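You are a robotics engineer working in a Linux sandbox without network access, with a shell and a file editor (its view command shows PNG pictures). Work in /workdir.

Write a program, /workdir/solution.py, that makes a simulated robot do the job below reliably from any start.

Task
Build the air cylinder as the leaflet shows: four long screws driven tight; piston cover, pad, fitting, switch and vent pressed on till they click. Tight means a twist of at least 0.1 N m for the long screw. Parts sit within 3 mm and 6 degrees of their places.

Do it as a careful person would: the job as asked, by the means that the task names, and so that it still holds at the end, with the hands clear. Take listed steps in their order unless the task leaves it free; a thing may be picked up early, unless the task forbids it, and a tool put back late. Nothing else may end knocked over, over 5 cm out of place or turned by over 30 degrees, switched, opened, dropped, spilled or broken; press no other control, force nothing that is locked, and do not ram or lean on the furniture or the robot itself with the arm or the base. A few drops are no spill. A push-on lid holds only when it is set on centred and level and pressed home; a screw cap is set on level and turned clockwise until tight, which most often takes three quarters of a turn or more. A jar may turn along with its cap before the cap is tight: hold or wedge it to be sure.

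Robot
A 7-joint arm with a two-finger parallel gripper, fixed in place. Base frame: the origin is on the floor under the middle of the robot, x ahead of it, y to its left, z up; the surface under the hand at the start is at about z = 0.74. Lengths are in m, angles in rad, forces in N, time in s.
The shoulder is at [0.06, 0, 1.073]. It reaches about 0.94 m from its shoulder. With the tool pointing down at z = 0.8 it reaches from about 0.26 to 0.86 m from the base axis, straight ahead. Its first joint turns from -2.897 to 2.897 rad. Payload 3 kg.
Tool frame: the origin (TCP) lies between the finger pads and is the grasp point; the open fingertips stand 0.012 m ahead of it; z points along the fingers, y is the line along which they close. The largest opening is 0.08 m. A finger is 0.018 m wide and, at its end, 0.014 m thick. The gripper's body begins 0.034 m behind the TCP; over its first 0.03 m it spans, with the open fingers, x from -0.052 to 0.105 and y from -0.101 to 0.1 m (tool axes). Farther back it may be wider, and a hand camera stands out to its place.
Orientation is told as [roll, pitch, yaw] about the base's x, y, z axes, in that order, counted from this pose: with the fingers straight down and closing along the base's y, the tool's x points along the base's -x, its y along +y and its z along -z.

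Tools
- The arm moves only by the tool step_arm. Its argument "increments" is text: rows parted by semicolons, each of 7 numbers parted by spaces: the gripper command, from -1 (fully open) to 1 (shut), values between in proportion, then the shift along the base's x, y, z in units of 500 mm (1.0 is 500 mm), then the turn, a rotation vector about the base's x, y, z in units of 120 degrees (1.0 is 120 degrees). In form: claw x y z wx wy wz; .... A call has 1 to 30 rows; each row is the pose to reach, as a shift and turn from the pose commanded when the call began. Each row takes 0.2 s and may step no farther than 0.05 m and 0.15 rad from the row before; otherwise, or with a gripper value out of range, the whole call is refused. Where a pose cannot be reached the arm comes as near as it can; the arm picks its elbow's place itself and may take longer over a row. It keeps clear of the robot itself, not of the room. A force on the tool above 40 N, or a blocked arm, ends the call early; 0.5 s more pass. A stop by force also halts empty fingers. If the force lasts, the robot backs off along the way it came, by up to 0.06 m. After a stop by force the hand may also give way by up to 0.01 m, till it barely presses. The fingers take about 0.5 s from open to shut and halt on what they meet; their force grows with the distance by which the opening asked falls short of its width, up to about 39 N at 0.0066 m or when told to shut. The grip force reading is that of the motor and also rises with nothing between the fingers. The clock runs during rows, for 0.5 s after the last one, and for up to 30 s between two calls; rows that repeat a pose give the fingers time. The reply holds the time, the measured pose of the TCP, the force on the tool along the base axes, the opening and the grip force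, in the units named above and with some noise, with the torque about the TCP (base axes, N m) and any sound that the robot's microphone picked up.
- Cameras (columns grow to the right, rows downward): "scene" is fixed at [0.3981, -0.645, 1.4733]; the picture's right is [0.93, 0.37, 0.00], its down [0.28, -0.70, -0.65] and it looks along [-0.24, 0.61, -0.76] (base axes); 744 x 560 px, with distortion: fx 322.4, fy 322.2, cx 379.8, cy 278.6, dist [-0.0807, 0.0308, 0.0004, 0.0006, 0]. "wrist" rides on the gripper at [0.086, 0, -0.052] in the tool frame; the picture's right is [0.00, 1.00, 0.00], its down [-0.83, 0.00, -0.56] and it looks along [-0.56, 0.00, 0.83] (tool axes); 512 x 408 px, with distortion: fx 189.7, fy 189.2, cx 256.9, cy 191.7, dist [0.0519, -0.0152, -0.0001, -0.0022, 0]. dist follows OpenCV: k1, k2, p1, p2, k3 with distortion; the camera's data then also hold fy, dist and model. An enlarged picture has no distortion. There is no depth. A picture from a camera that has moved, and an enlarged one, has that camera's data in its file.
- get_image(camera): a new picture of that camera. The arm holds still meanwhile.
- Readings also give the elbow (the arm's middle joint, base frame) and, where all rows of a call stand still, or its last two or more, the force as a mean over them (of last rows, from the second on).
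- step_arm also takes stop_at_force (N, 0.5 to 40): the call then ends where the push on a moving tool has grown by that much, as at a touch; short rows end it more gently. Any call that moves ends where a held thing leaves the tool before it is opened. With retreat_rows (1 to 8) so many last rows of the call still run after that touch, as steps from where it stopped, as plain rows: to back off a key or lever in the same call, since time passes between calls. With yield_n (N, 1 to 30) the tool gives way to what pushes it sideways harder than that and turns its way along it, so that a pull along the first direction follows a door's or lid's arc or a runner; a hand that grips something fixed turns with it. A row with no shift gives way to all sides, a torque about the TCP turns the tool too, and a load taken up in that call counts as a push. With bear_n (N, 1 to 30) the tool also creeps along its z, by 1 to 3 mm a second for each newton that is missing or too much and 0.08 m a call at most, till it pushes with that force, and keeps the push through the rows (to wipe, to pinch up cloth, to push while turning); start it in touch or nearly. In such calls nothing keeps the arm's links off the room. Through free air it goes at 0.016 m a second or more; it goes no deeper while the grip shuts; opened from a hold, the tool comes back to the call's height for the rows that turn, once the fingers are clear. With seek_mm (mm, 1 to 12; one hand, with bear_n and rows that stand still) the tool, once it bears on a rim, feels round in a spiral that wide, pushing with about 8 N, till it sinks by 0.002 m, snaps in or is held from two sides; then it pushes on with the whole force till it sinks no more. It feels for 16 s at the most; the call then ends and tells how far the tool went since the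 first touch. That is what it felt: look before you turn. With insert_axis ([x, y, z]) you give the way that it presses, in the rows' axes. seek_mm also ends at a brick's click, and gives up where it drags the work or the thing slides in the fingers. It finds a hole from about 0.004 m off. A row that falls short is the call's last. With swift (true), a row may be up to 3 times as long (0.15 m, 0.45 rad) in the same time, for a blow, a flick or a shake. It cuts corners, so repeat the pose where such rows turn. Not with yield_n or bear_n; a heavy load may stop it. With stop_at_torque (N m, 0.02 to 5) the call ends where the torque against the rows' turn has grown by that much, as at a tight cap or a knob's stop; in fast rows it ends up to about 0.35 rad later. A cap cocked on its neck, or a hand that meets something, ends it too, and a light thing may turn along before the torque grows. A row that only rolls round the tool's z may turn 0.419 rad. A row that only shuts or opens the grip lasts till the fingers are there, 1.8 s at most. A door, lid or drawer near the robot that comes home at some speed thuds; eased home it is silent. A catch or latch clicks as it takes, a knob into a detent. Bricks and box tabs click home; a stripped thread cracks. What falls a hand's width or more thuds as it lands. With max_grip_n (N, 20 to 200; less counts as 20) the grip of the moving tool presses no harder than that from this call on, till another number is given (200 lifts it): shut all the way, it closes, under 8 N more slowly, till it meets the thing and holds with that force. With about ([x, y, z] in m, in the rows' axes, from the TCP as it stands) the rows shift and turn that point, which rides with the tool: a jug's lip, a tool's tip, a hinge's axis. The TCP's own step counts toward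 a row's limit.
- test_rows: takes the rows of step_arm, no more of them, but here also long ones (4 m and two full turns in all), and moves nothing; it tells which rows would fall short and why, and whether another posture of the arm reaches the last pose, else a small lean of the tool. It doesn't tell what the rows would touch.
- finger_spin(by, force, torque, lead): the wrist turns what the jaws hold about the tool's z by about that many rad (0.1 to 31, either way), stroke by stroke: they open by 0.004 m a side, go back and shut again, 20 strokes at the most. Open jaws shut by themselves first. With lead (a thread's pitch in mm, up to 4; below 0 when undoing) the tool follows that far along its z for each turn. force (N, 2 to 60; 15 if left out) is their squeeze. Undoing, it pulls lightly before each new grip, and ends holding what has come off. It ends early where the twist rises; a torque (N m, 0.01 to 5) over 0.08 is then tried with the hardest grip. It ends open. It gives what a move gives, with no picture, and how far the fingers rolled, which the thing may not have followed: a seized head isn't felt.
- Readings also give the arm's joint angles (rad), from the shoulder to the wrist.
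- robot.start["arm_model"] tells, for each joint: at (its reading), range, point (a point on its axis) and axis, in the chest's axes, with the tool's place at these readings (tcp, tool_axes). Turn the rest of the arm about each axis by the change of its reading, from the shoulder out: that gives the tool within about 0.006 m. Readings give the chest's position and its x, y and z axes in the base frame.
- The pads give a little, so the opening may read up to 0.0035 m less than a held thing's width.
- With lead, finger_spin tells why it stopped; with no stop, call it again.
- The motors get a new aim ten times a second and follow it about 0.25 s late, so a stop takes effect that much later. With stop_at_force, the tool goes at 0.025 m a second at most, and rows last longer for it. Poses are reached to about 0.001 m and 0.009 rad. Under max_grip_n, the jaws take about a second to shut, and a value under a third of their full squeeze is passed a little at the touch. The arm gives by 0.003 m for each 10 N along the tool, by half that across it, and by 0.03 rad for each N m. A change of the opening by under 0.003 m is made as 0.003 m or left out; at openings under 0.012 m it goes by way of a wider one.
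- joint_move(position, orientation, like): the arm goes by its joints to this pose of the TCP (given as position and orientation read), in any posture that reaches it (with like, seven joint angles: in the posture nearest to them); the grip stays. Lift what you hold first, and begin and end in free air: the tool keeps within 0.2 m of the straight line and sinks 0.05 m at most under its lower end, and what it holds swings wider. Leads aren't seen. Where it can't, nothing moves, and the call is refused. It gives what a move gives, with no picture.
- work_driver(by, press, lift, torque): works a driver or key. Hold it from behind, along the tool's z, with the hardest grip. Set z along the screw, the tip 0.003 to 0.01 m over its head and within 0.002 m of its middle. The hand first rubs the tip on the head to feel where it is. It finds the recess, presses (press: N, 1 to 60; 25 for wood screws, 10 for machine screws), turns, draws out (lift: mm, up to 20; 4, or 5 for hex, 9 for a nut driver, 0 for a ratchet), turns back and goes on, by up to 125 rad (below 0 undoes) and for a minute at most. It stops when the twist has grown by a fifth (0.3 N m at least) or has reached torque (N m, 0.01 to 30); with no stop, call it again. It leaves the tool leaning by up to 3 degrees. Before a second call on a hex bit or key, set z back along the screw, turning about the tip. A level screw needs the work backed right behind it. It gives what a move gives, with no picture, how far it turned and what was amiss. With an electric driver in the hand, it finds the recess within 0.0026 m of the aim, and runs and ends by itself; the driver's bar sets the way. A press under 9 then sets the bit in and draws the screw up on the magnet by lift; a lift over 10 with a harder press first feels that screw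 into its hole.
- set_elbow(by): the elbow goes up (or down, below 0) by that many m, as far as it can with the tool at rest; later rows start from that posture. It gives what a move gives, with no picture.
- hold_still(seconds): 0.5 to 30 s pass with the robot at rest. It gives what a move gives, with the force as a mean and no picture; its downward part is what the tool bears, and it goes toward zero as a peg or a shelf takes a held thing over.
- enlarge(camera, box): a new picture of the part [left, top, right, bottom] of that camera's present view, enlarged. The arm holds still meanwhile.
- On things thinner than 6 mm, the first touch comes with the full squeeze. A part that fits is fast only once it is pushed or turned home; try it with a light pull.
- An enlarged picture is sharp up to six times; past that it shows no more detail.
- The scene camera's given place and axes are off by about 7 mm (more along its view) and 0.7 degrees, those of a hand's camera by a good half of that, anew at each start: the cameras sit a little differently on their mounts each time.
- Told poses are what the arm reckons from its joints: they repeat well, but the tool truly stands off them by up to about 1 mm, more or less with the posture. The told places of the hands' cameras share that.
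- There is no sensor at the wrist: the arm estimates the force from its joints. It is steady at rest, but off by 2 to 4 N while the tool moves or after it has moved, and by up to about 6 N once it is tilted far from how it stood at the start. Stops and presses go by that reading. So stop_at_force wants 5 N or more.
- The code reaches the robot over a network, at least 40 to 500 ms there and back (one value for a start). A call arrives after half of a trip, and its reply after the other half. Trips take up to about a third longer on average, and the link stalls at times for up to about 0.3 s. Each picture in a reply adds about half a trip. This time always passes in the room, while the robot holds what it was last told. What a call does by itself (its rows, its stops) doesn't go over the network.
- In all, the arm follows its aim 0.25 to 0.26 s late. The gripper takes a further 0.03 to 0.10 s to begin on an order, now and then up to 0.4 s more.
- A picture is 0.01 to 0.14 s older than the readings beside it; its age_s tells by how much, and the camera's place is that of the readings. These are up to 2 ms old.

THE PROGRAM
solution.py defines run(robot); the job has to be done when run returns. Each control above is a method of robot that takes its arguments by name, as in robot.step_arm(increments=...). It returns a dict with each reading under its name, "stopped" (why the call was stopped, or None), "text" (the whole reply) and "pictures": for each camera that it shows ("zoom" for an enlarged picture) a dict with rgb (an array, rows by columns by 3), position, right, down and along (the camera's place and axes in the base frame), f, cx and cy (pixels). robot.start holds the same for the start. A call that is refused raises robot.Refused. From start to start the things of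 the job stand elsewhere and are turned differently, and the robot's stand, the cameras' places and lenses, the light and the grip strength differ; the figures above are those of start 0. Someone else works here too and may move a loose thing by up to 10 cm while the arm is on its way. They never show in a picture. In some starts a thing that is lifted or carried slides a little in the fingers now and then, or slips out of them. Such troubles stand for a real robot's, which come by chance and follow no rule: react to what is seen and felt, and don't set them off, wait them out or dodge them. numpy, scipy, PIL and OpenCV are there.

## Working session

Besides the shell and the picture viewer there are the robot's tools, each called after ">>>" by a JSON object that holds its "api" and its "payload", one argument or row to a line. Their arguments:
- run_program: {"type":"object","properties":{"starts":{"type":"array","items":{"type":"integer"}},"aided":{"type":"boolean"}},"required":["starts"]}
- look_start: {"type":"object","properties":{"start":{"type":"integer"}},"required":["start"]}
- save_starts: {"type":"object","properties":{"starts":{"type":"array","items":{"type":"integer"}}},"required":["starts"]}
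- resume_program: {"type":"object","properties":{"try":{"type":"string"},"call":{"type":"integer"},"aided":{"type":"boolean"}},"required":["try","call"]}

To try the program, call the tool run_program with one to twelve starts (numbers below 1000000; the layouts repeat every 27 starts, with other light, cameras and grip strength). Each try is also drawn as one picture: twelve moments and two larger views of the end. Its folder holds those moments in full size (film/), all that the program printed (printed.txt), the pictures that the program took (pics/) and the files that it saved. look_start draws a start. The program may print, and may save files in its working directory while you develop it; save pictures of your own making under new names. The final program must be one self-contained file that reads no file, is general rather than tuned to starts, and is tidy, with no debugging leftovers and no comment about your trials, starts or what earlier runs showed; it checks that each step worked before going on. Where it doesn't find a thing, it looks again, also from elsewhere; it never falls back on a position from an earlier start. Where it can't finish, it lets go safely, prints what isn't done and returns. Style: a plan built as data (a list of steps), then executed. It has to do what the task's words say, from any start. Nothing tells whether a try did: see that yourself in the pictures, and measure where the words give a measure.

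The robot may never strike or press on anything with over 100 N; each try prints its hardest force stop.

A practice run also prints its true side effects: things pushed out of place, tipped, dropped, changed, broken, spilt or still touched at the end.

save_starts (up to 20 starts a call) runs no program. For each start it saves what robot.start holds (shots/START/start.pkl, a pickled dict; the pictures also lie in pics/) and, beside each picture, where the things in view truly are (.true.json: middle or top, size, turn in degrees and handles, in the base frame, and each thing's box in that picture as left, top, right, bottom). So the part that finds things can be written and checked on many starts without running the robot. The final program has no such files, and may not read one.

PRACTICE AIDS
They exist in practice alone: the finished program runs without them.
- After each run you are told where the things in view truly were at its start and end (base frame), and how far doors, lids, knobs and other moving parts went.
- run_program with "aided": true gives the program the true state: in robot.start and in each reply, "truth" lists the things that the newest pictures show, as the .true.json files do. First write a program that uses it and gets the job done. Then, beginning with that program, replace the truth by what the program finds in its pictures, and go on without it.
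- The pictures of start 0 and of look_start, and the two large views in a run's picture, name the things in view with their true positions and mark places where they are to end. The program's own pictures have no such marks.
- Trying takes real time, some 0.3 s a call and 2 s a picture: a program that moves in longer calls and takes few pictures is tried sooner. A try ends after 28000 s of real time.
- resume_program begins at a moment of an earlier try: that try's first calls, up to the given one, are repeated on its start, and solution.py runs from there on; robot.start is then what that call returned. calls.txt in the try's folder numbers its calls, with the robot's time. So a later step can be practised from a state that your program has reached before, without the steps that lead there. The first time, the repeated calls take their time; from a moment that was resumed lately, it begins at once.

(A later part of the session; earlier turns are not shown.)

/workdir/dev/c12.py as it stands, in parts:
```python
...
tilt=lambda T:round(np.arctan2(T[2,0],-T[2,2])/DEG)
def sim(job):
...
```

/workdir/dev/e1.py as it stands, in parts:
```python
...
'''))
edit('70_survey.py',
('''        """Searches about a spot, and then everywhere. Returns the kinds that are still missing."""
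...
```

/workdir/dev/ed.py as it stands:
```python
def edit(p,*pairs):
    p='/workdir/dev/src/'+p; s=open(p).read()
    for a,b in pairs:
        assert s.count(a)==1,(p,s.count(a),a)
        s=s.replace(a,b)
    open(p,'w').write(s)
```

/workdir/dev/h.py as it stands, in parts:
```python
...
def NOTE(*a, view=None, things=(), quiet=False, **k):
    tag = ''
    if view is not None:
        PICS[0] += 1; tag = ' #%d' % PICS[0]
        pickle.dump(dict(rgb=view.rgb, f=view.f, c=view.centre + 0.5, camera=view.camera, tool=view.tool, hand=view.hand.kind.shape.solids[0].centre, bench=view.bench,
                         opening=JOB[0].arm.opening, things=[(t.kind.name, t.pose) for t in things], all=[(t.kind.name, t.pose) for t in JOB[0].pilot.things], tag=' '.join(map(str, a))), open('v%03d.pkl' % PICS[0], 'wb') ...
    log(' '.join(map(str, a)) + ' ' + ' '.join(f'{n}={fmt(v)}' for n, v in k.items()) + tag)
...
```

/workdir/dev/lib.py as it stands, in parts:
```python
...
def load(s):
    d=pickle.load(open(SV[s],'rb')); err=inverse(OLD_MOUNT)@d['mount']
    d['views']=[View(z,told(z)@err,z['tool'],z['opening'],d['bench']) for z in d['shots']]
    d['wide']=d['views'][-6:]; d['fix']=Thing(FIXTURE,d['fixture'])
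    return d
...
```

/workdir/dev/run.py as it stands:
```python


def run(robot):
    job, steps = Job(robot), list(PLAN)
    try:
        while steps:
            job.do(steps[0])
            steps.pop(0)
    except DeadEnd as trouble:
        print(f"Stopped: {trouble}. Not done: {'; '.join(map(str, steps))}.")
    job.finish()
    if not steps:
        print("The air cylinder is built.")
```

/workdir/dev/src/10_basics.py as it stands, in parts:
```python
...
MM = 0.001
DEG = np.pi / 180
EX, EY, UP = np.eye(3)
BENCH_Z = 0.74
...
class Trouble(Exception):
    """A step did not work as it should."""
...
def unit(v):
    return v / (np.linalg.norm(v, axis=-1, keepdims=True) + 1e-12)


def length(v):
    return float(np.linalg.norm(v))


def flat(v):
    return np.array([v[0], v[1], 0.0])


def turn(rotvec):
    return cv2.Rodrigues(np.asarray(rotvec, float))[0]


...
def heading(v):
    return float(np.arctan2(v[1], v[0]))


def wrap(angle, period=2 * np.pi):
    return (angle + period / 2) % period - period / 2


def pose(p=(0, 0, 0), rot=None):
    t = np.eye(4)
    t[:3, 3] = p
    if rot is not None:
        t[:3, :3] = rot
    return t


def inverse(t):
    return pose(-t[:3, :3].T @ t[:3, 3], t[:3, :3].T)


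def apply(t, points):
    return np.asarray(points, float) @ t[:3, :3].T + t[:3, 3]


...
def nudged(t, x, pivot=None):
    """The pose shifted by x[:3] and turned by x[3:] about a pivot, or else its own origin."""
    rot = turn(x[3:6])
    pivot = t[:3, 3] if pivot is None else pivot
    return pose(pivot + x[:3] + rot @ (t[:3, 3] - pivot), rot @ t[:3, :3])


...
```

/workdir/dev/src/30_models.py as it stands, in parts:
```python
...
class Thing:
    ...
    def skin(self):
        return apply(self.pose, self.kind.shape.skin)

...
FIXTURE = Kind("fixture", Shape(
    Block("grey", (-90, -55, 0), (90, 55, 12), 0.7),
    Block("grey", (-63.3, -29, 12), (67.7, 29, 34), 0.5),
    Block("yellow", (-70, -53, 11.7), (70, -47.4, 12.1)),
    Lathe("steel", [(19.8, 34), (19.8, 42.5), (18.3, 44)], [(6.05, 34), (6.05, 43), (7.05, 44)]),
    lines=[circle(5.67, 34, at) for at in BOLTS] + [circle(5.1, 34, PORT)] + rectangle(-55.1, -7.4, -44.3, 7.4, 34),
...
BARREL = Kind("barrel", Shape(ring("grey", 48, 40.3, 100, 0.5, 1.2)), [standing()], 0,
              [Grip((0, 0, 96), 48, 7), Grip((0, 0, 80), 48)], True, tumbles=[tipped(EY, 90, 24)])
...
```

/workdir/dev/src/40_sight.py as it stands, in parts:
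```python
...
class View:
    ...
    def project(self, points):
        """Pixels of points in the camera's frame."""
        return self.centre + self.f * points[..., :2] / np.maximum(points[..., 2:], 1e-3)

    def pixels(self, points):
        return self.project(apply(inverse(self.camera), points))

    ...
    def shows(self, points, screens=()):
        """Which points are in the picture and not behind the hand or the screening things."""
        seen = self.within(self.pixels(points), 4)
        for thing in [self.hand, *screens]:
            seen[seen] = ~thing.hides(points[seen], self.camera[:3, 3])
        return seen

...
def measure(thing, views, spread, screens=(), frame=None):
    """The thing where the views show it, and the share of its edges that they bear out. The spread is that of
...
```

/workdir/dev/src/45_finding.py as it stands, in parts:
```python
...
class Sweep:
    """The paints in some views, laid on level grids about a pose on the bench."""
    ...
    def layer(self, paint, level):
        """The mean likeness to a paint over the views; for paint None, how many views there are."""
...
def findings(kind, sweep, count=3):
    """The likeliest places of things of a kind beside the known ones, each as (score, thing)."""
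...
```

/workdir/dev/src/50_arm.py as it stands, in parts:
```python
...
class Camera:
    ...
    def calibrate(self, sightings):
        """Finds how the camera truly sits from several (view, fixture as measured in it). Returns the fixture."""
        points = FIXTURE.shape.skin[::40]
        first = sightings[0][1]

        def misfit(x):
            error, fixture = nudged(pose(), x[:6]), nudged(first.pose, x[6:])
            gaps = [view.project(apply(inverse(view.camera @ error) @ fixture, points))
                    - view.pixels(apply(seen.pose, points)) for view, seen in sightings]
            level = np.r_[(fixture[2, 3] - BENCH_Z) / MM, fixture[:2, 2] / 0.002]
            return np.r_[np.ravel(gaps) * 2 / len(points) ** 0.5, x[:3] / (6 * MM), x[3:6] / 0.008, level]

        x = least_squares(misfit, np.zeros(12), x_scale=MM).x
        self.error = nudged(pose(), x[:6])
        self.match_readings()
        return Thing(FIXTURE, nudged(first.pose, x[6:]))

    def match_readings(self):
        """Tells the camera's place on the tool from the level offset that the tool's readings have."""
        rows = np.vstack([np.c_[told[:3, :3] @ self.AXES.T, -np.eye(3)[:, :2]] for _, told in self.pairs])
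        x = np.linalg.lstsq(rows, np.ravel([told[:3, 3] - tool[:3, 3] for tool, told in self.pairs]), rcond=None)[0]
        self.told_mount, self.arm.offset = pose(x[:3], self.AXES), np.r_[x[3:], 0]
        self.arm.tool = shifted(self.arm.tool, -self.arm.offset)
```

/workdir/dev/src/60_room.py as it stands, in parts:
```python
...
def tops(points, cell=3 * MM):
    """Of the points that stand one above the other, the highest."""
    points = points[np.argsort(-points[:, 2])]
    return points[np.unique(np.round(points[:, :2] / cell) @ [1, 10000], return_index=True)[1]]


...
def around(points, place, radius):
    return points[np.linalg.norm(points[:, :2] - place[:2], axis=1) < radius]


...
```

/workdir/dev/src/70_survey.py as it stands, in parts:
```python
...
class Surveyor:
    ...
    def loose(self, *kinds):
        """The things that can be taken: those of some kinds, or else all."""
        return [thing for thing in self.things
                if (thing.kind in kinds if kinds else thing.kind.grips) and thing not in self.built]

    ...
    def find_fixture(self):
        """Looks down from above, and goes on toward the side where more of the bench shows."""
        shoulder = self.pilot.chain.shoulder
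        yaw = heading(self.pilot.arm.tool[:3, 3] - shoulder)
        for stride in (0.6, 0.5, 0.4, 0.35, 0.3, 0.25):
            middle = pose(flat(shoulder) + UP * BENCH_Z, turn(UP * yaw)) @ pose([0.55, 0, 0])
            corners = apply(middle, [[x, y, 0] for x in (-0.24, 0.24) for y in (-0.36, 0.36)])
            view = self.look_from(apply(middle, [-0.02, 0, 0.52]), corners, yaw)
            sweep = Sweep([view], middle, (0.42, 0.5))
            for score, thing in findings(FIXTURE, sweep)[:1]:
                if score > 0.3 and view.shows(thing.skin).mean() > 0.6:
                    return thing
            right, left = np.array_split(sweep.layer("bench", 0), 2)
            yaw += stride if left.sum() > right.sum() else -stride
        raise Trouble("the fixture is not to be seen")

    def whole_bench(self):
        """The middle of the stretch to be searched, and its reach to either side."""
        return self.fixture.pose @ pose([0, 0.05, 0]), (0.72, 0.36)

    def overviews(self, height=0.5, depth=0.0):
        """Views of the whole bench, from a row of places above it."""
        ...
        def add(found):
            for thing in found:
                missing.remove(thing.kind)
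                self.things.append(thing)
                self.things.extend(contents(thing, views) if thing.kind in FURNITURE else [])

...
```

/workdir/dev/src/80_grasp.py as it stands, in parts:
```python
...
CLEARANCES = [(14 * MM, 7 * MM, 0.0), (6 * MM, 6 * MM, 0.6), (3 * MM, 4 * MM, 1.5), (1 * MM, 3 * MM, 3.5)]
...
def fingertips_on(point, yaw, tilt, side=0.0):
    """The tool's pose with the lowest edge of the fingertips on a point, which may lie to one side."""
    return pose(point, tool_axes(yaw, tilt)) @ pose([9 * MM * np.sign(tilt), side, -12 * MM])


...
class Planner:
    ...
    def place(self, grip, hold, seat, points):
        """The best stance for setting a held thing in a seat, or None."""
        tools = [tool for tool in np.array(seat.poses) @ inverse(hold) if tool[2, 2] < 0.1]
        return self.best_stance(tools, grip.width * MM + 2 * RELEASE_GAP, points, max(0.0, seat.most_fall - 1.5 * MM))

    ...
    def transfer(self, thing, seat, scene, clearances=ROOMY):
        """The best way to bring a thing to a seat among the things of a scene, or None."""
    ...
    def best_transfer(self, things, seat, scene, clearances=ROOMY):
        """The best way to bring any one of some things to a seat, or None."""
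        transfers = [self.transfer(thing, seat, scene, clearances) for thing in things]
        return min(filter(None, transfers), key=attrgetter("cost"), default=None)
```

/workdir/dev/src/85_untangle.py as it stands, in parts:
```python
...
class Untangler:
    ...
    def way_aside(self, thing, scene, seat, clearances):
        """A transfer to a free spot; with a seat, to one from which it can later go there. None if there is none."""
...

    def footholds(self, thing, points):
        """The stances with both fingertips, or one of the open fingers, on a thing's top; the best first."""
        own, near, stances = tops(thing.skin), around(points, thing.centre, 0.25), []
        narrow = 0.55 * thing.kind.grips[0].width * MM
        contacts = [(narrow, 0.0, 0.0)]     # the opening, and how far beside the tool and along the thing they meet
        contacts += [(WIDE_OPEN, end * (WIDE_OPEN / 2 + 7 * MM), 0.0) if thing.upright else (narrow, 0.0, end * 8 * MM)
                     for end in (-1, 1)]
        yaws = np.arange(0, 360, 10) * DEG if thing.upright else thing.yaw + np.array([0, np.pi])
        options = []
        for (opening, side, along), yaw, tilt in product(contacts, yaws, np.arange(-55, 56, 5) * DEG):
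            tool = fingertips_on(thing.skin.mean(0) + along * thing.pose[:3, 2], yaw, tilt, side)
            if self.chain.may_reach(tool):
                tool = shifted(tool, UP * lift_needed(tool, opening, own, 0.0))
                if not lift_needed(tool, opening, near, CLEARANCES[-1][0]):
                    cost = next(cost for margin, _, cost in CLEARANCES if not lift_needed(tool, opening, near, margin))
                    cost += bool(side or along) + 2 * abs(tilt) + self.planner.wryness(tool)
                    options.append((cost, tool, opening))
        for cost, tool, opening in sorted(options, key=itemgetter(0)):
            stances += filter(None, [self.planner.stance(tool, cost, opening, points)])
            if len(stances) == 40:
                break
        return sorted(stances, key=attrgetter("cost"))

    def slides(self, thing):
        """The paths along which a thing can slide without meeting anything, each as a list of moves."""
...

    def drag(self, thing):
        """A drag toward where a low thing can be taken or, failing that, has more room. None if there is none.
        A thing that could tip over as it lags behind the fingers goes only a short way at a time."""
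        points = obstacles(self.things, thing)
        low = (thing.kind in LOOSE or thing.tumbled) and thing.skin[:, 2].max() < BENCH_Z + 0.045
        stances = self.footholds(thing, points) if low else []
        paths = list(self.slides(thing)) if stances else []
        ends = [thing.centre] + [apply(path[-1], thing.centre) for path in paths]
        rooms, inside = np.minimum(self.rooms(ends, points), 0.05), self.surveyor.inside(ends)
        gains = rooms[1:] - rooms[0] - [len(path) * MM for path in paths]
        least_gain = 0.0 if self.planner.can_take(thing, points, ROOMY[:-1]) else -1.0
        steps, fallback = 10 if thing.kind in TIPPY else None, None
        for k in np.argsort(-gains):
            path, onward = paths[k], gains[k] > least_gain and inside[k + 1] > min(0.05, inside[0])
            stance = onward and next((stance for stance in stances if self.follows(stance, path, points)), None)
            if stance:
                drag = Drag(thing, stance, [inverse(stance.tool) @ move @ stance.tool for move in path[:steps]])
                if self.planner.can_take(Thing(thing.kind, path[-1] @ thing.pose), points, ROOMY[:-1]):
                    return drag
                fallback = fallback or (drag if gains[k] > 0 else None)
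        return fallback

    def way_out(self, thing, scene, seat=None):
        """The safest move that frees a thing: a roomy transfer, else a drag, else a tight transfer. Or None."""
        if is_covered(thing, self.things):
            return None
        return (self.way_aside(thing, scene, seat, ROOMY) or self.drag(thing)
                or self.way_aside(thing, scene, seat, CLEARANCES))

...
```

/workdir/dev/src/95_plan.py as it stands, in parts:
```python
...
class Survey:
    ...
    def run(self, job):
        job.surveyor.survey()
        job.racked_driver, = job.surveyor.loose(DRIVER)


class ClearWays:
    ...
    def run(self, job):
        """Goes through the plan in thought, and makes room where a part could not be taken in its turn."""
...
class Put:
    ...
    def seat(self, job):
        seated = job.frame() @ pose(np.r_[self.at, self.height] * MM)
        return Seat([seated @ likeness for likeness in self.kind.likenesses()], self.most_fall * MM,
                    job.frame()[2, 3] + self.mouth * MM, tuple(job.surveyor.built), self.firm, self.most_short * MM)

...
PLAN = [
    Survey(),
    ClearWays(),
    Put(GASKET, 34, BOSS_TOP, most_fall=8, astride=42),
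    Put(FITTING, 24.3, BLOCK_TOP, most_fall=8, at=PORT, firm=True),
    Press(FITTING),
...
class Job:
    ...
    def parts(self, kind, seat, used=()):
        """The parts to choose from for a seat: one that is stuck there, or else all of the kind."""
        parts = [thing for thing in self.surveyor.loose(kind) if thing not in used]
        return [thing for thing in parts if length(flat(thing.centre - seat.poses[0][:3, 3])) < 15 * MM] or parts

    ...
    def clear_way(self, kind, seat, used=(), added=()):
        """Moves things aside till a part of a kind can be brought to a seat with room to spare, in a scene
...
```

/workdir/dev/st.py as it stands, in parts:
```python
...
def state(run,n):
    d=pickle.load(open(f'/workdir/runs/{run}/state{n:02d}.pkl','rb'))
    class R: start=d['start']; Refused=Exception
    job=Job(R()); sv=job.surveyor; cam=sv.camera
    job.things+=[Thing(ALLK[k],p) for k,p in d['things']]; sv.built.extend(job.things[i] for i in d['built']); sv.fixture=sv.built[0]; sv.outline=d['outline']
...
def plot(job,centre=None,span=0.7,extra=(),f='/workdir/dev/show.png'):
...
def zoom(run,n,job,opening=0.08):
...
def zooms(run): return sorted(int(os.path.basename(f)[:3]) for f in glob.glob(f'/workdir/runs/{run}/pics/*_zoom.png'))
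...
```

View /workdir/dev/show.png

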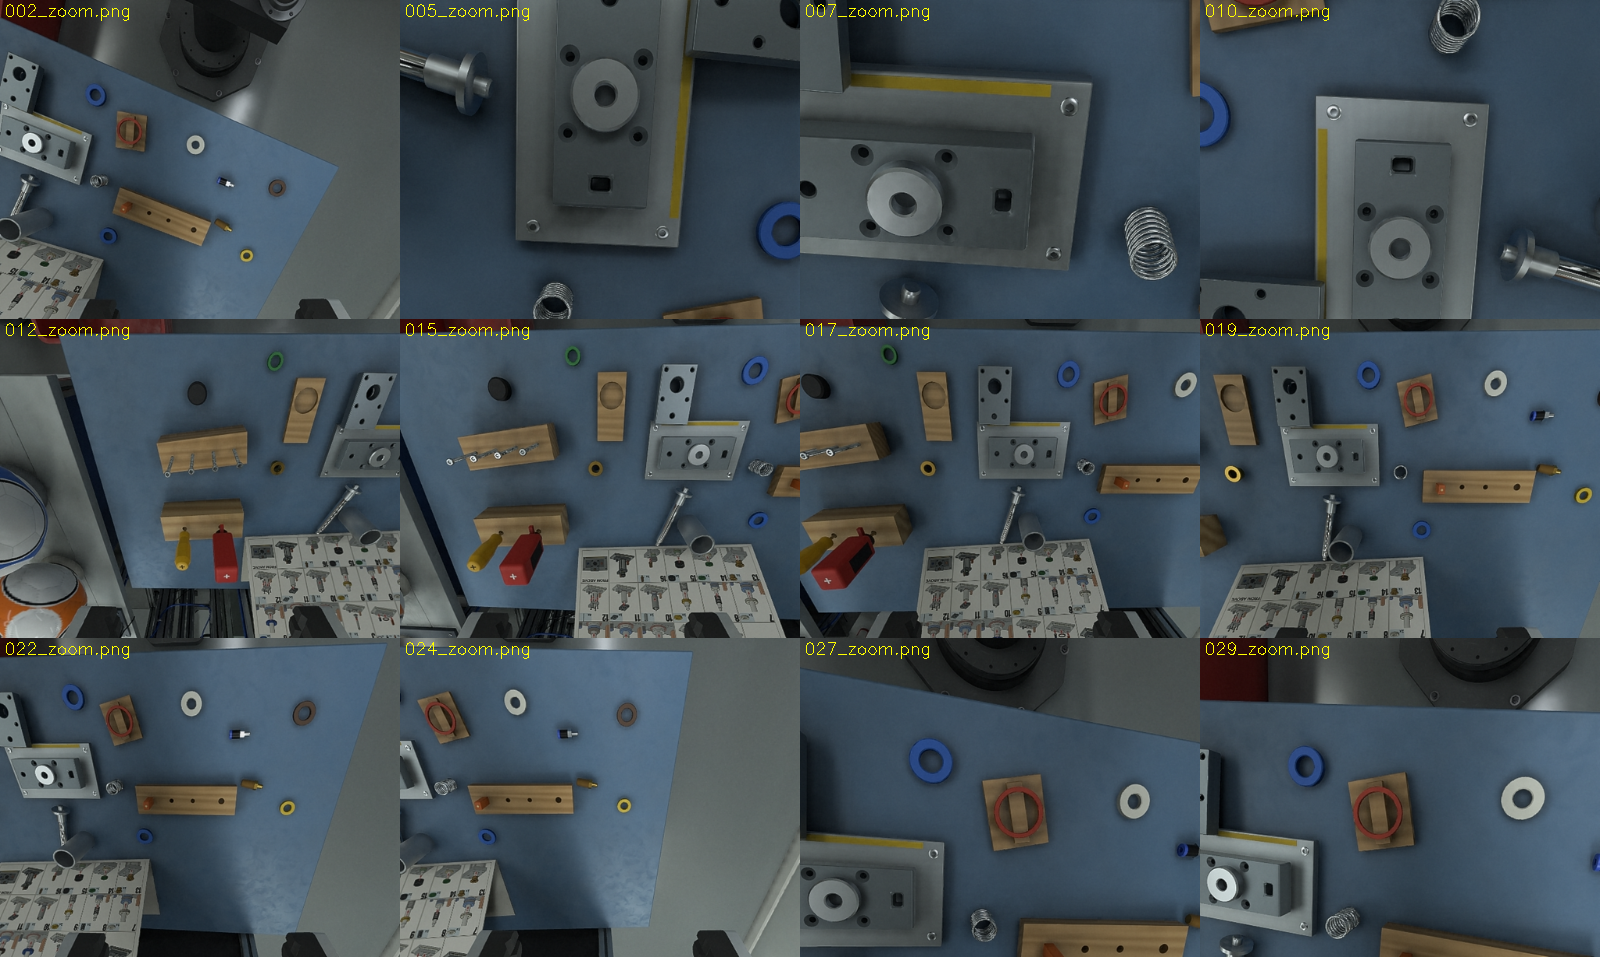

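```bash
cd /workdir/dev; cat > k1.py <<'E'
from st import *
from multiprocessing import Pool
def work(run):
    d=pickle.load(open(f'/workdir/runs/{run}/state01.pkl','rb')); job=state(run,1); cam=job.surveyor.camera
    truth=job.surveyor.fixture
    cam.error=pose()
    vs=[zoom(run,n,job) for n in zooms(run)[:16]]
    # count find views: close views have a higher zoom
    first=next(i for i,v in enumerate(vs) if v.camera[2,3]<BENCH_Z+0.4)
    v=vs[first-1]; sh=job.arm.chain.shoulder
    yaw=heading(v.camera[:3,3]-sh); middle=pose(flat(sh)+UP*BENCH_Z,turn(UP*yaw))@pose([.55,0,0])
    score,fx=findings(FIXTURE,Sweep([v],middle,(.42,.5)))[0]
    S=[];sup=[]
    for view in vs[first:first+9]:
        if view.shows(fx.skin).mean()>0.9:
            seen,s=measure(fx,[view],[8*MM,8*MM,5*MM,.01,.01,.02]); sup.append(round(s,2))
            if s>.4: S.append((view,seen))
    points=FIXTURE.shape.skin[::40]
    def gaps(x):
        error,f=nudged(pose(),x[:6]),nudged(S[0][1].pose,x[6:])
        return np.array([v.project(apply(inverse(v.camera@error)@f,points))-v.pixels(apply(s.pose,points)) for v,s in S]),f
    def mis(x):
        g,f=gaps(x); return np.r_[g.ravel()*2/len(points)**.5,x[:3]/(6*MM),x[3:6]/.008,(f[2,3]-BENCH_Z)/MM,f[:2,2]/.002]
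    r=least_squares(mis,np.zeros(12),x_scale=MM); g,_=gaps(r.x)
    return f'{run} n={first} sc={score:.2f} dyaw={wrap(heading(fx.centre-sh)-yaw):+.2f} off={length(fx.centre-truth.centre)/MM:.0f} sup={sup} rms={np.sqrt((g**2).sum(2).mean(1)).round(1).tolist()} cost={r.cost:.1f}'
if __name__=='__main__':
    runs=[f.split('/')[-2] for f in sorted(glob.glob('/workdir/runs/04[14]*/state01.pkl'))]
    with Pool(2) as p:
        for o in p.imap(work,runs): print(o,flush=True)
E
export OMP_NUM_THREADS=1 OPENBLAS_NUM_THREADS=1; time python3 k1.py 2>&1 | cut -c1-200 | tail -30
```

```text
041_start216 n=2 sc=0.44 dyaw=+0.29 off=2 sup=[0.66, 0.59, 0.65, 0.56, 0.6, 0.57, 0.59] rms=[0.4, 0.5, 0.4, 0.3, 0.2, 0.2, 0.2] cost=2.3
041_start217 n=2 sc=0.55 dyaw=+0.18 off=5 sup=[0.76, 0.66, 0.74, 0.67, 0.67, 0.63, 0.7] rms=[0.3, 0.4, 0.2, 0.3, 0.3, 0.3, 0.3] cost=2.3
041_start218 n=2 sc=0.58 dyaw=+0.12 off=3 sup=[0.75, 0.67, 0.73, 0.76, 0.79, 0.74, 0.8] rms=[0.6, 0.8, 0.6, 0.4, 0.2, 0.5, 0.6] cost=5.0
041_start219 n=1 sc=0.47 dyaw=-0.36 off=3 sup=[0.77, 0.67, 0.74, 0.7, 0.72, 0.68, 0.75] rms=[0.3, 0.5, 0.5, 0.2, 0.2, 0.3, 0.4] cost=2.6
041_start220 n=1 sc=0.33 dyaw=+0.04 off=6 sup=[0.6, 0.58, 0.6, 0.55, 0.59, 0.53, 0.56] rms=[0.2, 0.2, 0.3, 0.2, 0.2, 0.2, 0.2] cost=2.0
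041_start221 n=1 sc=0.48 dyaw=+0.27 off=4 sup=[0.72, 0.65, 0.72, 0.64, 0.67, 0.64, 0.68] rms=[0.3, 0.4, 0.3, 0.2, 0.2, 0.3, 0.2] cost=1.7
041_start222 n=2 sc=0.61 dyaw=+0.30 off=5 sup=[0.79, 0.66, 0.75, 0.73, 0.74, 0.72, 0.8] rms=[0.2, 0.3, 0.2, 0.5, 0.2, 0.2, 0.2] cost=2.0
041_start223 n=1 sc=0.42 dyaw=-0.26 off=10 sup=[0.63, 0.59, 0.65, 0.58, 0.62, 0.55, 0.62] rms=[0.5, 0.7, 0.5, 0.3, 0.3, 0.3, 0.3] cost=4.2
041_start224 n=1 sc=0.60 dyaw=+0.66 off=4 sup=[0.76, 0.65, 0.76, 0.76, 0.74, 0.71, 0.79] rms=[0.2, 0.3, 0.3, 0.2, 0.3, 0.2, 0.2] cost=1.1
041_start225 n=1 sc=0.49 dyaw=+0.22 off=10 sup=[0.7, 0.68, 0.69, 0.69, 0.71, 0.66, 0.73] rms=[0.6, 0.8, 0.6, 0.4, 0.2, 0.2, 0.2] cost=4.6
041_start234 n=1 sc=0.53 dyaw=-0.54 off=14 sup=[0.69, 0.66, 0.66, 0.7, 0.74, 0.72, 0.77] rms=[0.4, 0.4, 0.6, 0.5, 0.3, 0.3, 0.7] cost=5.0
041_start238 n=2 sc=0.50 dyaw=+0.62 off=9 sup=[0.72, 0.66, 0.74, 0.68, 0.72, 0.67, 0.73] rms=[0.4, 0.3, 0.3, 0.3, 0.2, 0.3, 0.5] cost=2.6
044_start267 n=1 sc=0.48 dyaw=+0.53 off=5 sup=[0.65, 0.58, 0.66, 0.6, 0.61, 0.62, 0.6] rms=[0.5, 0.5, 0.5, 0.2, 0.3, 0.4, 0.4] cost=2.9
044_start268 n=1 sc=0.47 dyaw=-0.13 off=2 sup=[0.66, 0.6, 0.64, 0.64, 0.69, 0.66, 0.69] rms=[0.3, 0.4, 0.3, 0.4, 0.3, 0.3, 0.3] cost=1.6
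044_start269 n=1 sc=0.30 dyaw=-0.51 off=4 sup=[0.43, 0.34, 0.37, 0.43, 0.44, 0.36, 0.49] rms=[5.4, 1.3, 4.2, 5.3] cost=167.5
044_start270 n=2 sc=0.44 dyaw=+0.19 off=6 sup=[0.7, 0.57, 0.67, 0.6, 0.62, 0.61, 0.6] rms=[0.4, 0.5, 0.3, 0.6, 0.2, 0.2, 0.2] cost=2.8
044_start271 n=1 sc=0.42 dyaw=+0.36 off=4 sup=[0.65, 0.61, 0.63, 0.59, 0.59, 0.56, 0.6] rms=[0.3, 0.2, 0.3, 0.3, 0.1, 0.1, 0.2] cost=1.9
044_start272 n=2 sc=0.46 dyaw=-0.16 off=7 sup=[0.72, 0.66, 0.71, 0.7, 0.71, 0.68, 0.74] rms=[0.1, 0.1, 0.3, 0.2, 0.1, 0.1, 0.2] cost=1.3
044_start273 n=2 sc=0.55 dyaw=+0.29 off=3 sup=[0.76, 0.69, 0.75, 0.7, 0.7, 0.65, 0.74] rms=[0.1, 0.2, 0.2, 0.1, 0.1, 0.3, 0.2] cost=0.9
044_start274 n=1 sc=0.50 dyaw=-0.19 off=6 sup=[0.73, 0.64, 0.73, 0.67, 0.66, 0.64, 0.66] rms=[0.3, 0.4, 0.4, 0.3, 0.3, 0.2, 0.2] cost=2.4
044_start275 n=1 sc=0.52 dyaw=-0.40 off=5 sup=[0.75, 0.63, 0.73, 0.71, 0.74, 0.71, 0.78] rms=[0.2, 0.4, 0.4, 0.2, 0.3, 0.4, 0.3] cost=2.6
044_start276 n=1 sc=0.46 dyaw=-0.37 off=3 sup=[0.78, 0.66, 0.74, 0.7, 0.74, 0.69, 0.73] rms=[0.2, 0.2, 0.3, 0.2, 0.2, 0.3, 0.3] cost=1.9
044_start277 n=1 sc=0.49 dyaw=-0.24 off=6 sup=[0.72, 0.65, 0.71, 0.68, 0.73, 0.66, 0.72] rms=[0.1, 0.2, 0.2, 0.3, 0.2, 0.2, 0.2] cost=1.0
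044_start278 n=1 sc=0.52 dyaw=+0.45 off=3 sup=[0.79, 0.65, 0.75, 0.77, 0.77, 0.73, 0.78] rms=[0.4, 0.2, 0.3, 0.4, 0.4, 0.2, 0.4] cost=3.6
real	0m23.069s
user	0m42.780s
sys	0m0.721s
```

```bash
cd /workdir; python3 - <<'E'
import sys
sys.path.insert(0,'dev')
from ed import edit
edit('70_survey.py',('''        """Looks down from above, and goes on toward the side where more of the bench shows."""
''','''        """Looks down from above till the fixture lies well within the picture. Goes on toward it or,
        while it is not to be seen, toward the side where more of the bench shows."""
'''),("""        for stride in (0.6, 0.5, 0.4, 0.35, 0.3, 0.25):
""","""        for stride in np.linspace(0.6, 0.25, 8):
"""),("""            for score, thing in findings(FIXTURE, sweep)[:1]:
                if score > 0.3 and view.shows(thing.skin).mean() > 0.6:
                    return thing
            right, left = np.array_split(sweep.layer("bench", 0), 2)
            yaw += stride if left.sum() > right.sum() else -stride
""","""            right, left = np.array_split(sweep.layer("bench", 0), 2)
            aside = stride if left.sum() > right.sum() else -stride
            for score, thing in findings(FIXTURE, sweep)[:1]:
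                if score > 0.26:
                    aside = wrap(heading(thing.centre - shoulder) - yaw)
                    if abs(aside) < 0.25:
                        return thing
            yaw += aside
"""))
edit('50_arm.py',("""        x = least_squares(misfit, np.zeros(12), x_scale=MM).x
        self.error = nudged(pose(), x[:6])
        self.match_readings()
        return Thing(FIXTURE, nudged(first.pose, x[6:]))
""","""        fit = least_squares(misfit, np.zeros(12), x_scale=MM)
        NOTE("calibration", cost=fit.cost, views=len(sightings))
        if fit.cost > 25:
            raise Trouble("the views of the fixture do not agree")
        self.error = nudged(pose(), fit.x[:6])
        self.match_readings()
        return Thing(FIXTURE, nudged(first.pose, fit.x[6:]))
"""))
edit('85_untangle.py',("thing.skin[:, 2].max() < BENCH_Z + 0.045","thing.skin[:, 2].max() < BENCH_Z + 0.052"))
E
cd dev; cat > k2.py <<'E'
from st import *
from multiprocessing import Pool
def work(run):
    job=state(run,1); cam=job.surveyor.camera; truth=job.surveyor.fixture; cam.error=pose(); out=[]
    for n in zooms(run)[:4]:
        v=zoom(run,n,job); sh=job.arm.chain.shoulder
        if v.camera[2,3]<BENCH_Z+0.4: break
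        yaw=heading(v.camera[:3,3]-sh); middle=pose(flat(sh)+UP*BENCH_Z,turn(UP*yaw))@pose([.55,0,0])
        out+=['%.2f/%d'%(s,length(t.centre-truth.centre)/MM) for s,t in findings(FIXTURE,Sweep([v],middle,(.42,.5)))[:1]] or ['-']
    return run[-3:]+':'+','.join(out)
if __name__=='__main__':
    runs=[f.split('/')[-2] for f in sorted(glob.glob('/workdir/runs/0[34]*/state01.pkl')) if f.split('/')[-2][:3] in ('036','037','041','044')]
    with Pool(2) as p: print('  '.join(p.map(work,runs)))
E
cat > k3.py <<'E'
from c12 import *
import glob
n=max(int(f[-6:-4]) for f in glob.glob('/workdir/runs/044_start278/state*.pkl')); job=state('044_start278',n); print(n,PLAN[n])
v=pickle.load(open('/workdir/runs/044_start278/v057.pkl','rb'))
b=job.surveyor.loose(BARREL)[0]; b.pose=v['things'][0][1]; job.surveyor.fallen.add(BARREL)
plot(job,b.centre,0.4)
out=sim(job); t=time.time(); seat=PLAN[n].seat(job)
x=job.clear_way(BARREL,seat) or job.planner.best_transfer(job.parts(BARREL,seat),seat,job.things,CLEARANCES)
print(out, x and (x.grasp.grip.point,x.pick.cost,x.place.cost,tilt(x.pick.tool),tilt(x.place.tool),x.place.fall),time.time()-t)
E
export OMP_NUM_THREADS=1 OPENBLAS_NUM_THREADS=1; python3 k2.py 2>&1 | tail -5 | cut -c1-1500;  python3 k3.py 2>&1 | tail -8 | cut -c1-400
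```

```text
204:0.50/4  205:0.49/3  206:0.52/8  207:0.41/5  208:0.13/347,0.50/2  209:0.35/12  210:0.35/2  211:0.50/4  212:0.52/3  213:0.52/9  214:0.40/4  215:0.44/4  216:0.08/411,0.44/1  217:0.11/51,0.55/5  218:0.52/2,0.58/3  219:0.47/3  220:0.33/6  221:0.48/4  222:0.16/183,0.61/5  223:0.42/10  224:0.60/4  225:0.49/9  234:0.53/14  238:0.44/7,0.50/8  267:0.48/4  268:0.47/2  269:0.30/3  270:0.09/70,0.44/6  271:0.42/3  272:0.31/3,0.46/6  273:0.12/260,0.55/3  274:0.50/6  275:0.52/4  276:0.46/2  277:0.49/6  278:0.52/2
15 put the barrel in its place
[] None 0.27735471725463867
```

View /workdir/dev/show.png

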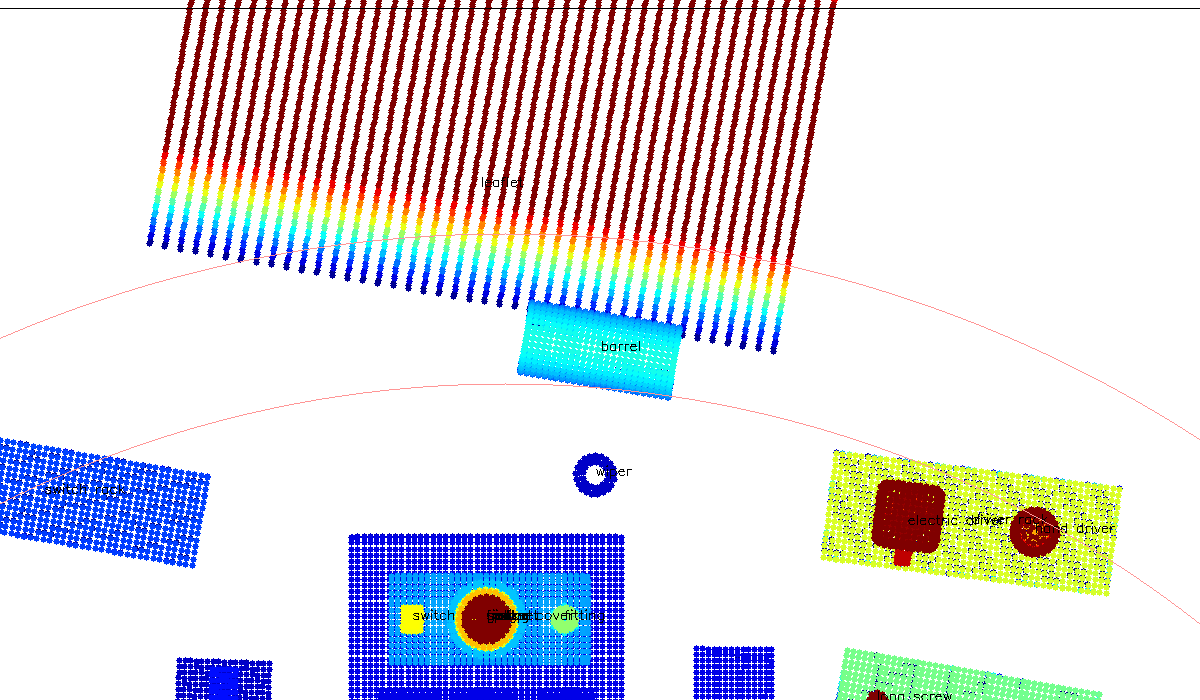

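```bash
cd /workdir; python3 - <<'E'
import sys
sys.path.insert(0,'dev')
from ed import edit
edit('85_untangle.py',('''    def footholds(self, thing, points):
        """The stances with both fingertips, or one of the open fingers, on a thing's top; the best first."""
        own, near, stances = tops(thing.skin), around(points, thing.centre, 0.25), []
        narrow = 0.55 * thing.kind.grips[0].width * MM
''','''    def footholds(self, thing, points, rolling):
        """The stances with both fingertips, or one of the open fingers, on a thing's top; the best first.
        For rolling it some way, both stand behind its crest."""
        own, near, stances = tops(thing.skin), around(points, thing.centre, 0.25), []
        middle, narrow = thing.skin.mean(0), 0.55 * thing.kind.grips[0].width * MM
'''),("""        options = []
        for (opening, side, along), yaw, tilt in product(contacts, yaws, np.arange(-55, 56, 5) * DEG):
            tool = fingertips_on(thing.skin.mean(0) + along * thing.pose[:3, 2], yaw, tilt, side)
""","""        if rolling is not None:
            middle, yaws = middle - 0.7 * narrow * rolling, yaws + np.pi / 2
        options = []
        for (opening, side, along), yaw, tilt in product(contacts, yaws, np.arange(-55, 56, 5) * DEG):
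            tool = fingertips_on(middle + along * thing.pose[:3, 2], yaw, tilt, side)
"""),("    def drag(self, thing):\n","    def drag(self, thing, rolling=None):\n"),
("""        stances = self.footholds(thing, points) if low else []
        paths = list(self.slides(thing)) if stances else []
""","""        stances = self.footholds(thing, points, rolling) if low else []
        paths = [path for path in (self.slides(thing) if stances else [])
                 if rolling is None or unit(path[-1][:3, 3]) @ rolling > 0.95]
"""),('''    def way_out(self, thing, scene, seat=None):
        """The safest move that frees a thing: a roomy transfer, else a drag, else a tight transfer. Or None."""
''','''    def roll(self, thing):
        """A push from behind that rolls a round thing away from where it lies, or None."""
        across = unit(np.cross(thing.pose[:3, 2], UP))
        ways = [] if thing.upright or thing.kind.folds else [across, -across]
        return next(filter(None, (self.drag(thing, way) for way in ways)), None)

    def way_out(self, thing, scene, seat=None):
        """The safest move that frees a thing: a roomy transfer, a drag, a tight transfer or a roll. Or None."""
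'''),("                or self.way_aside(thing, scene, seat, CLEARANCES))","                or self.way_aside(thing, scene, seat, CLEARANCES) or self.roll(thing))"))
E
cd dev; export OMP_NUM_THREADS=1 OPENBLAS_NUM_THREADS=1; python3 k3.py 2>&1 | tail -8 | cut -c1-600
```

```text
15 put the barrel in its place
['[DRAG barrel 4.2 op26 t40 by [ -4. -40.] tw 0]', '[DRAG barrel 4.0 op26 t-10 by [-20.  -2.] tw 0]', '[DRAG wiper 5.3 op80 t0 by [ 33. -23.] tw 0]', '[DRAG barrel 1.4 op26 t0 by [ 11. -16.] tw 0]'] ((0, 0, 96), np.float64(1.4387175996777053), np.float64(0.924111817899266), 15, -75, np.float64(0.0)) 15.98826265335083
```

```bash
cd /workdir; ls; cat dev/final.sh; cat dev/mk.sh; wc -l dev/src/* dev/run.py; ls runs | tail -30
```

```text
dev
pics
runs
shots
solution.py
start0
#!/bin/sh
cd /workdir; cat dev/src/*.py dev/run.py | grep -v '^ *NOTE(' > solution.py; python3 -c "import ast;ast.parse(open('solution.py').read())"; grep -c NOTE solution.py; wc solution.py
#!/bin/sh
# usage: dev/mk.sh '{"resume":..., "until":..}'
cd /workdir; echo "${1:-{\}}" > dev/cfg.json; cat dev/src/*.py dev/h.py > solution.py; python3 -c "import ast;ast.parse(open('solution.py').read())"; cat dev/cfg.json
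   131 dev/src/10_basics.py
   198 dev/src/20_shapes.py
   215 dev/src/30_models.py
   227 dev/src/40_sight.py
   293 dev/src/45_finding.py
   224 dev/src/50_arm.py
   143 dev/src/60_room.py
   202 dev/src/70_survey.py
   207 dev/src/80_grasp.py
   177 dev/src/85_untangle.py
   292 dev/src/90_skills.py
   336 dev/src/95_plan.py
    13 dev/run.py
  2658 total
041_start238
042_start217
042_start218
042_start222
042_start223
042_start224
043_start253
043_start254
043_start255
043_start256
043_start257
043_start258
043_start259
043_start260
043_start262
043_start263
043_start264
043_start266
044_start267
044_start268
044_start269
044_start270
044_start271
044_start272
044_start273
044_start274
044_start275
044_start276
044_start277
044_start278
```

```bash
cd /workdir; diff -r dev/src_bak7 dev/src; grep -n "== STATE" runs/044_start278/log.txt | head -30
```

```text
diff -r dev/src_bak7/50_arm.py dev/src/50_arm.py
210,211c210,214
<         x = least_squares(misfit, np.zeros(12), x_scale=MM).x
<         self.error = nudged(pose(), x[:6])
---
>         fit = least_squares(misfit, np.zeros(12), x_scale=MM)
>         NOTE("calibration", cost=fit.cost, views=len(sightings))
>         if fit.cost > 25:
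>             raise Trouble("the views of the fixture do not agree")
>         self.error = nudged(pose(), fit.x[:6])
213c216
<         return Thing(FIXTURE, nudged(first.pose, x[6:]))
---
>         return Thing(FIXTURE, nudged(first.pose, fit.x[6:]))
diff -r dev/src_bak7/70_survey.py dev/src/70_survey.py
44c44,45
<         """Looks down from above, and goes on toward the side where more of the bench shows."""
---
>         """Looks down from above till the fixture lies well within the picture. Goes on toward it or,
>         while it is not to be seen, toward the side where more of the bench shows."""
47c48
<         for stride in (0.6, 0.5, 0.4, 0.35, 0.3, 0.25):
---
>         for stride in np.linspace(0.6, 0.25, 8):
52,54d52
<             for score, thing in findings(FIXTURE, sweep)[:1]:
<                 if score > 0.3 and view.shows(thing.skin).mean() > 0.6:
<                     return thing
56c54,60
<             yaw += stride if left.sum() > right.sum() else -stride
---
>             aside = stride if left.sum() > right.sum() else -stride
>             for score, thing in findings(FIXTURE, sweep)[:1]:
>                 if score > 0.26:
>                     aside = wrap(heading(thing.centre - shoulder) - yaw)
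>                     if abs(aside) < 0.25:
>                         return thing
>             yaw += aside
diff -r dev/src_bak7/85_untangle.py dev/src/85_untangle.py
67,68c67,69
<     def footholds(self, thing, points):
<         """The stances with both fingertips, or one of the open fingers, on a thing's top; the best first."""
---
>     def footholds(self, thing, points, rolling):
>         """The stances with both fingertips, or one of the open fingers, on a thing's top; the best first.
>         For rolling it some way, both stand behind its crest."""
70c71
<         narrow = 0.55 * thing.kind.grips[0].width * MM
---
>         middle, narrow = thing.skin.mean(0), 0.55 * thing.kind.grips[0].width * MM
74a76,77
>         if rolling is not None:
>             middle, yaws = middle - 0.7 * narrow * rolling, yaws + np.pi / 2
77c80
<             tool = fingertips_on(thing.skin.mean(0) + along * thing.pose[:3, 2], yaw, tilt, side)
---
>             tool = fingertips_on(middle + along * thing.pose[:3, 2], yaw, tilt, side)
114c117
<     def drag(self, thing):
---
>     def drag(self, thing, rolling=None):
118,120c121,124
<         low = (thing.kind in LOOSE or thing.tumbled) and thing.skin[:, 2].max() < BENCH_Z + 0.045
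<         stances = self.footholds(thing, points) if low else []
<         paths = list(self.slides(thing)) if stances else []
---
>         low = (thing.kind in LOOSE or thing.tumbled) and thing.skin[:, 2].max() < BENCH_Z + 0.052
>         stances = self.footholds(thing, points, rolling) if low else []
>         paths = [path for path in (self.slides(thing) if stances else [])
>                  if rolling is None or unit(path[-1][:3, 3]) @ rolling > 0.95]
135a140,145
>     def roll(self, thing):
>         """A push from behind that rolls a round thing away from where it lies, or None."""
>         across = unit(np.cross(thing.pose[:3, 2], UP))
>         ways = [] if thing.upright or thing.kind.folds else [across, -across]
>         return next(filter(None, (self.drag(thing, way) for way in ways)), None)
> 
137c147
<         """The safest move that frees a thing: a roomy transfer, else a drag, else a tight transfer. Or None."""
---
>         """The safest move that frees a thing: a roomy transfer, a drag, a tight transfer or a roll. Or None."""
141c151
<                 or self.way_aside(thing, scene, seat, CLEARANCES))
---
>                 or self.way_aside(thing, scene, seat, CLEARANCES) or self.roll(thing))
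diff -r dev/src_bak7/95_plan.py dev/src/95_plan.py
191c191
<     VEERS = np.array([0, 0, 50, -50, 0, 100, -100, 25, -25, 0]) * DEG      # the side from which each try comes
---
>     VEERS = np.array([0, 0, 50, -50, 0, 100, -100, 25, -25, 0, 75, -75, 150, -150]) * DEG    # each try's side
22:  23.9 == STATE 1 call 20 real 171: move aside the parts that would be hard to get at
43:  23.9 == STATE 2 call 20 real 262: put the gasket in its place
65:  76.0 == STATE 3 call 38 real 385: put the fitting in its place
84: 106.9 == STATE 4 call 58 real 494: press the fitting on till it clicks
92: 120.4 == STATE 5 call 67 real 527: put the switch in its place
108: 142.0 == STATE 6 call 86 real 588: press the switch on till it clicks
115: 152.1 == STATE 7 call 94 real 609: put the rod in its place
130: 173.0 == STATE 8 call 112 real 668: put the seal in its place
145: 195.4 == STATE 9 call 129 real 728: put the magnet in its place
161: 218.8 == STATE 10 call 146 real 789: put the seal in its place
175: 244.5 == STATE 11 call 165 real 843: put the piston cover in its place
189: 267.6 == STATE 12 call 182 real 896: press the piston cover on till it clicks
192: 278.1 == STATE 13 call 186 real 912: put the spring in its place
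204: 309.6 == STATE 14 call 204 real 978: put the bumper in its place
219: 335.9 == STATE 15 call 222 real 1029: put the barrel in its place
```

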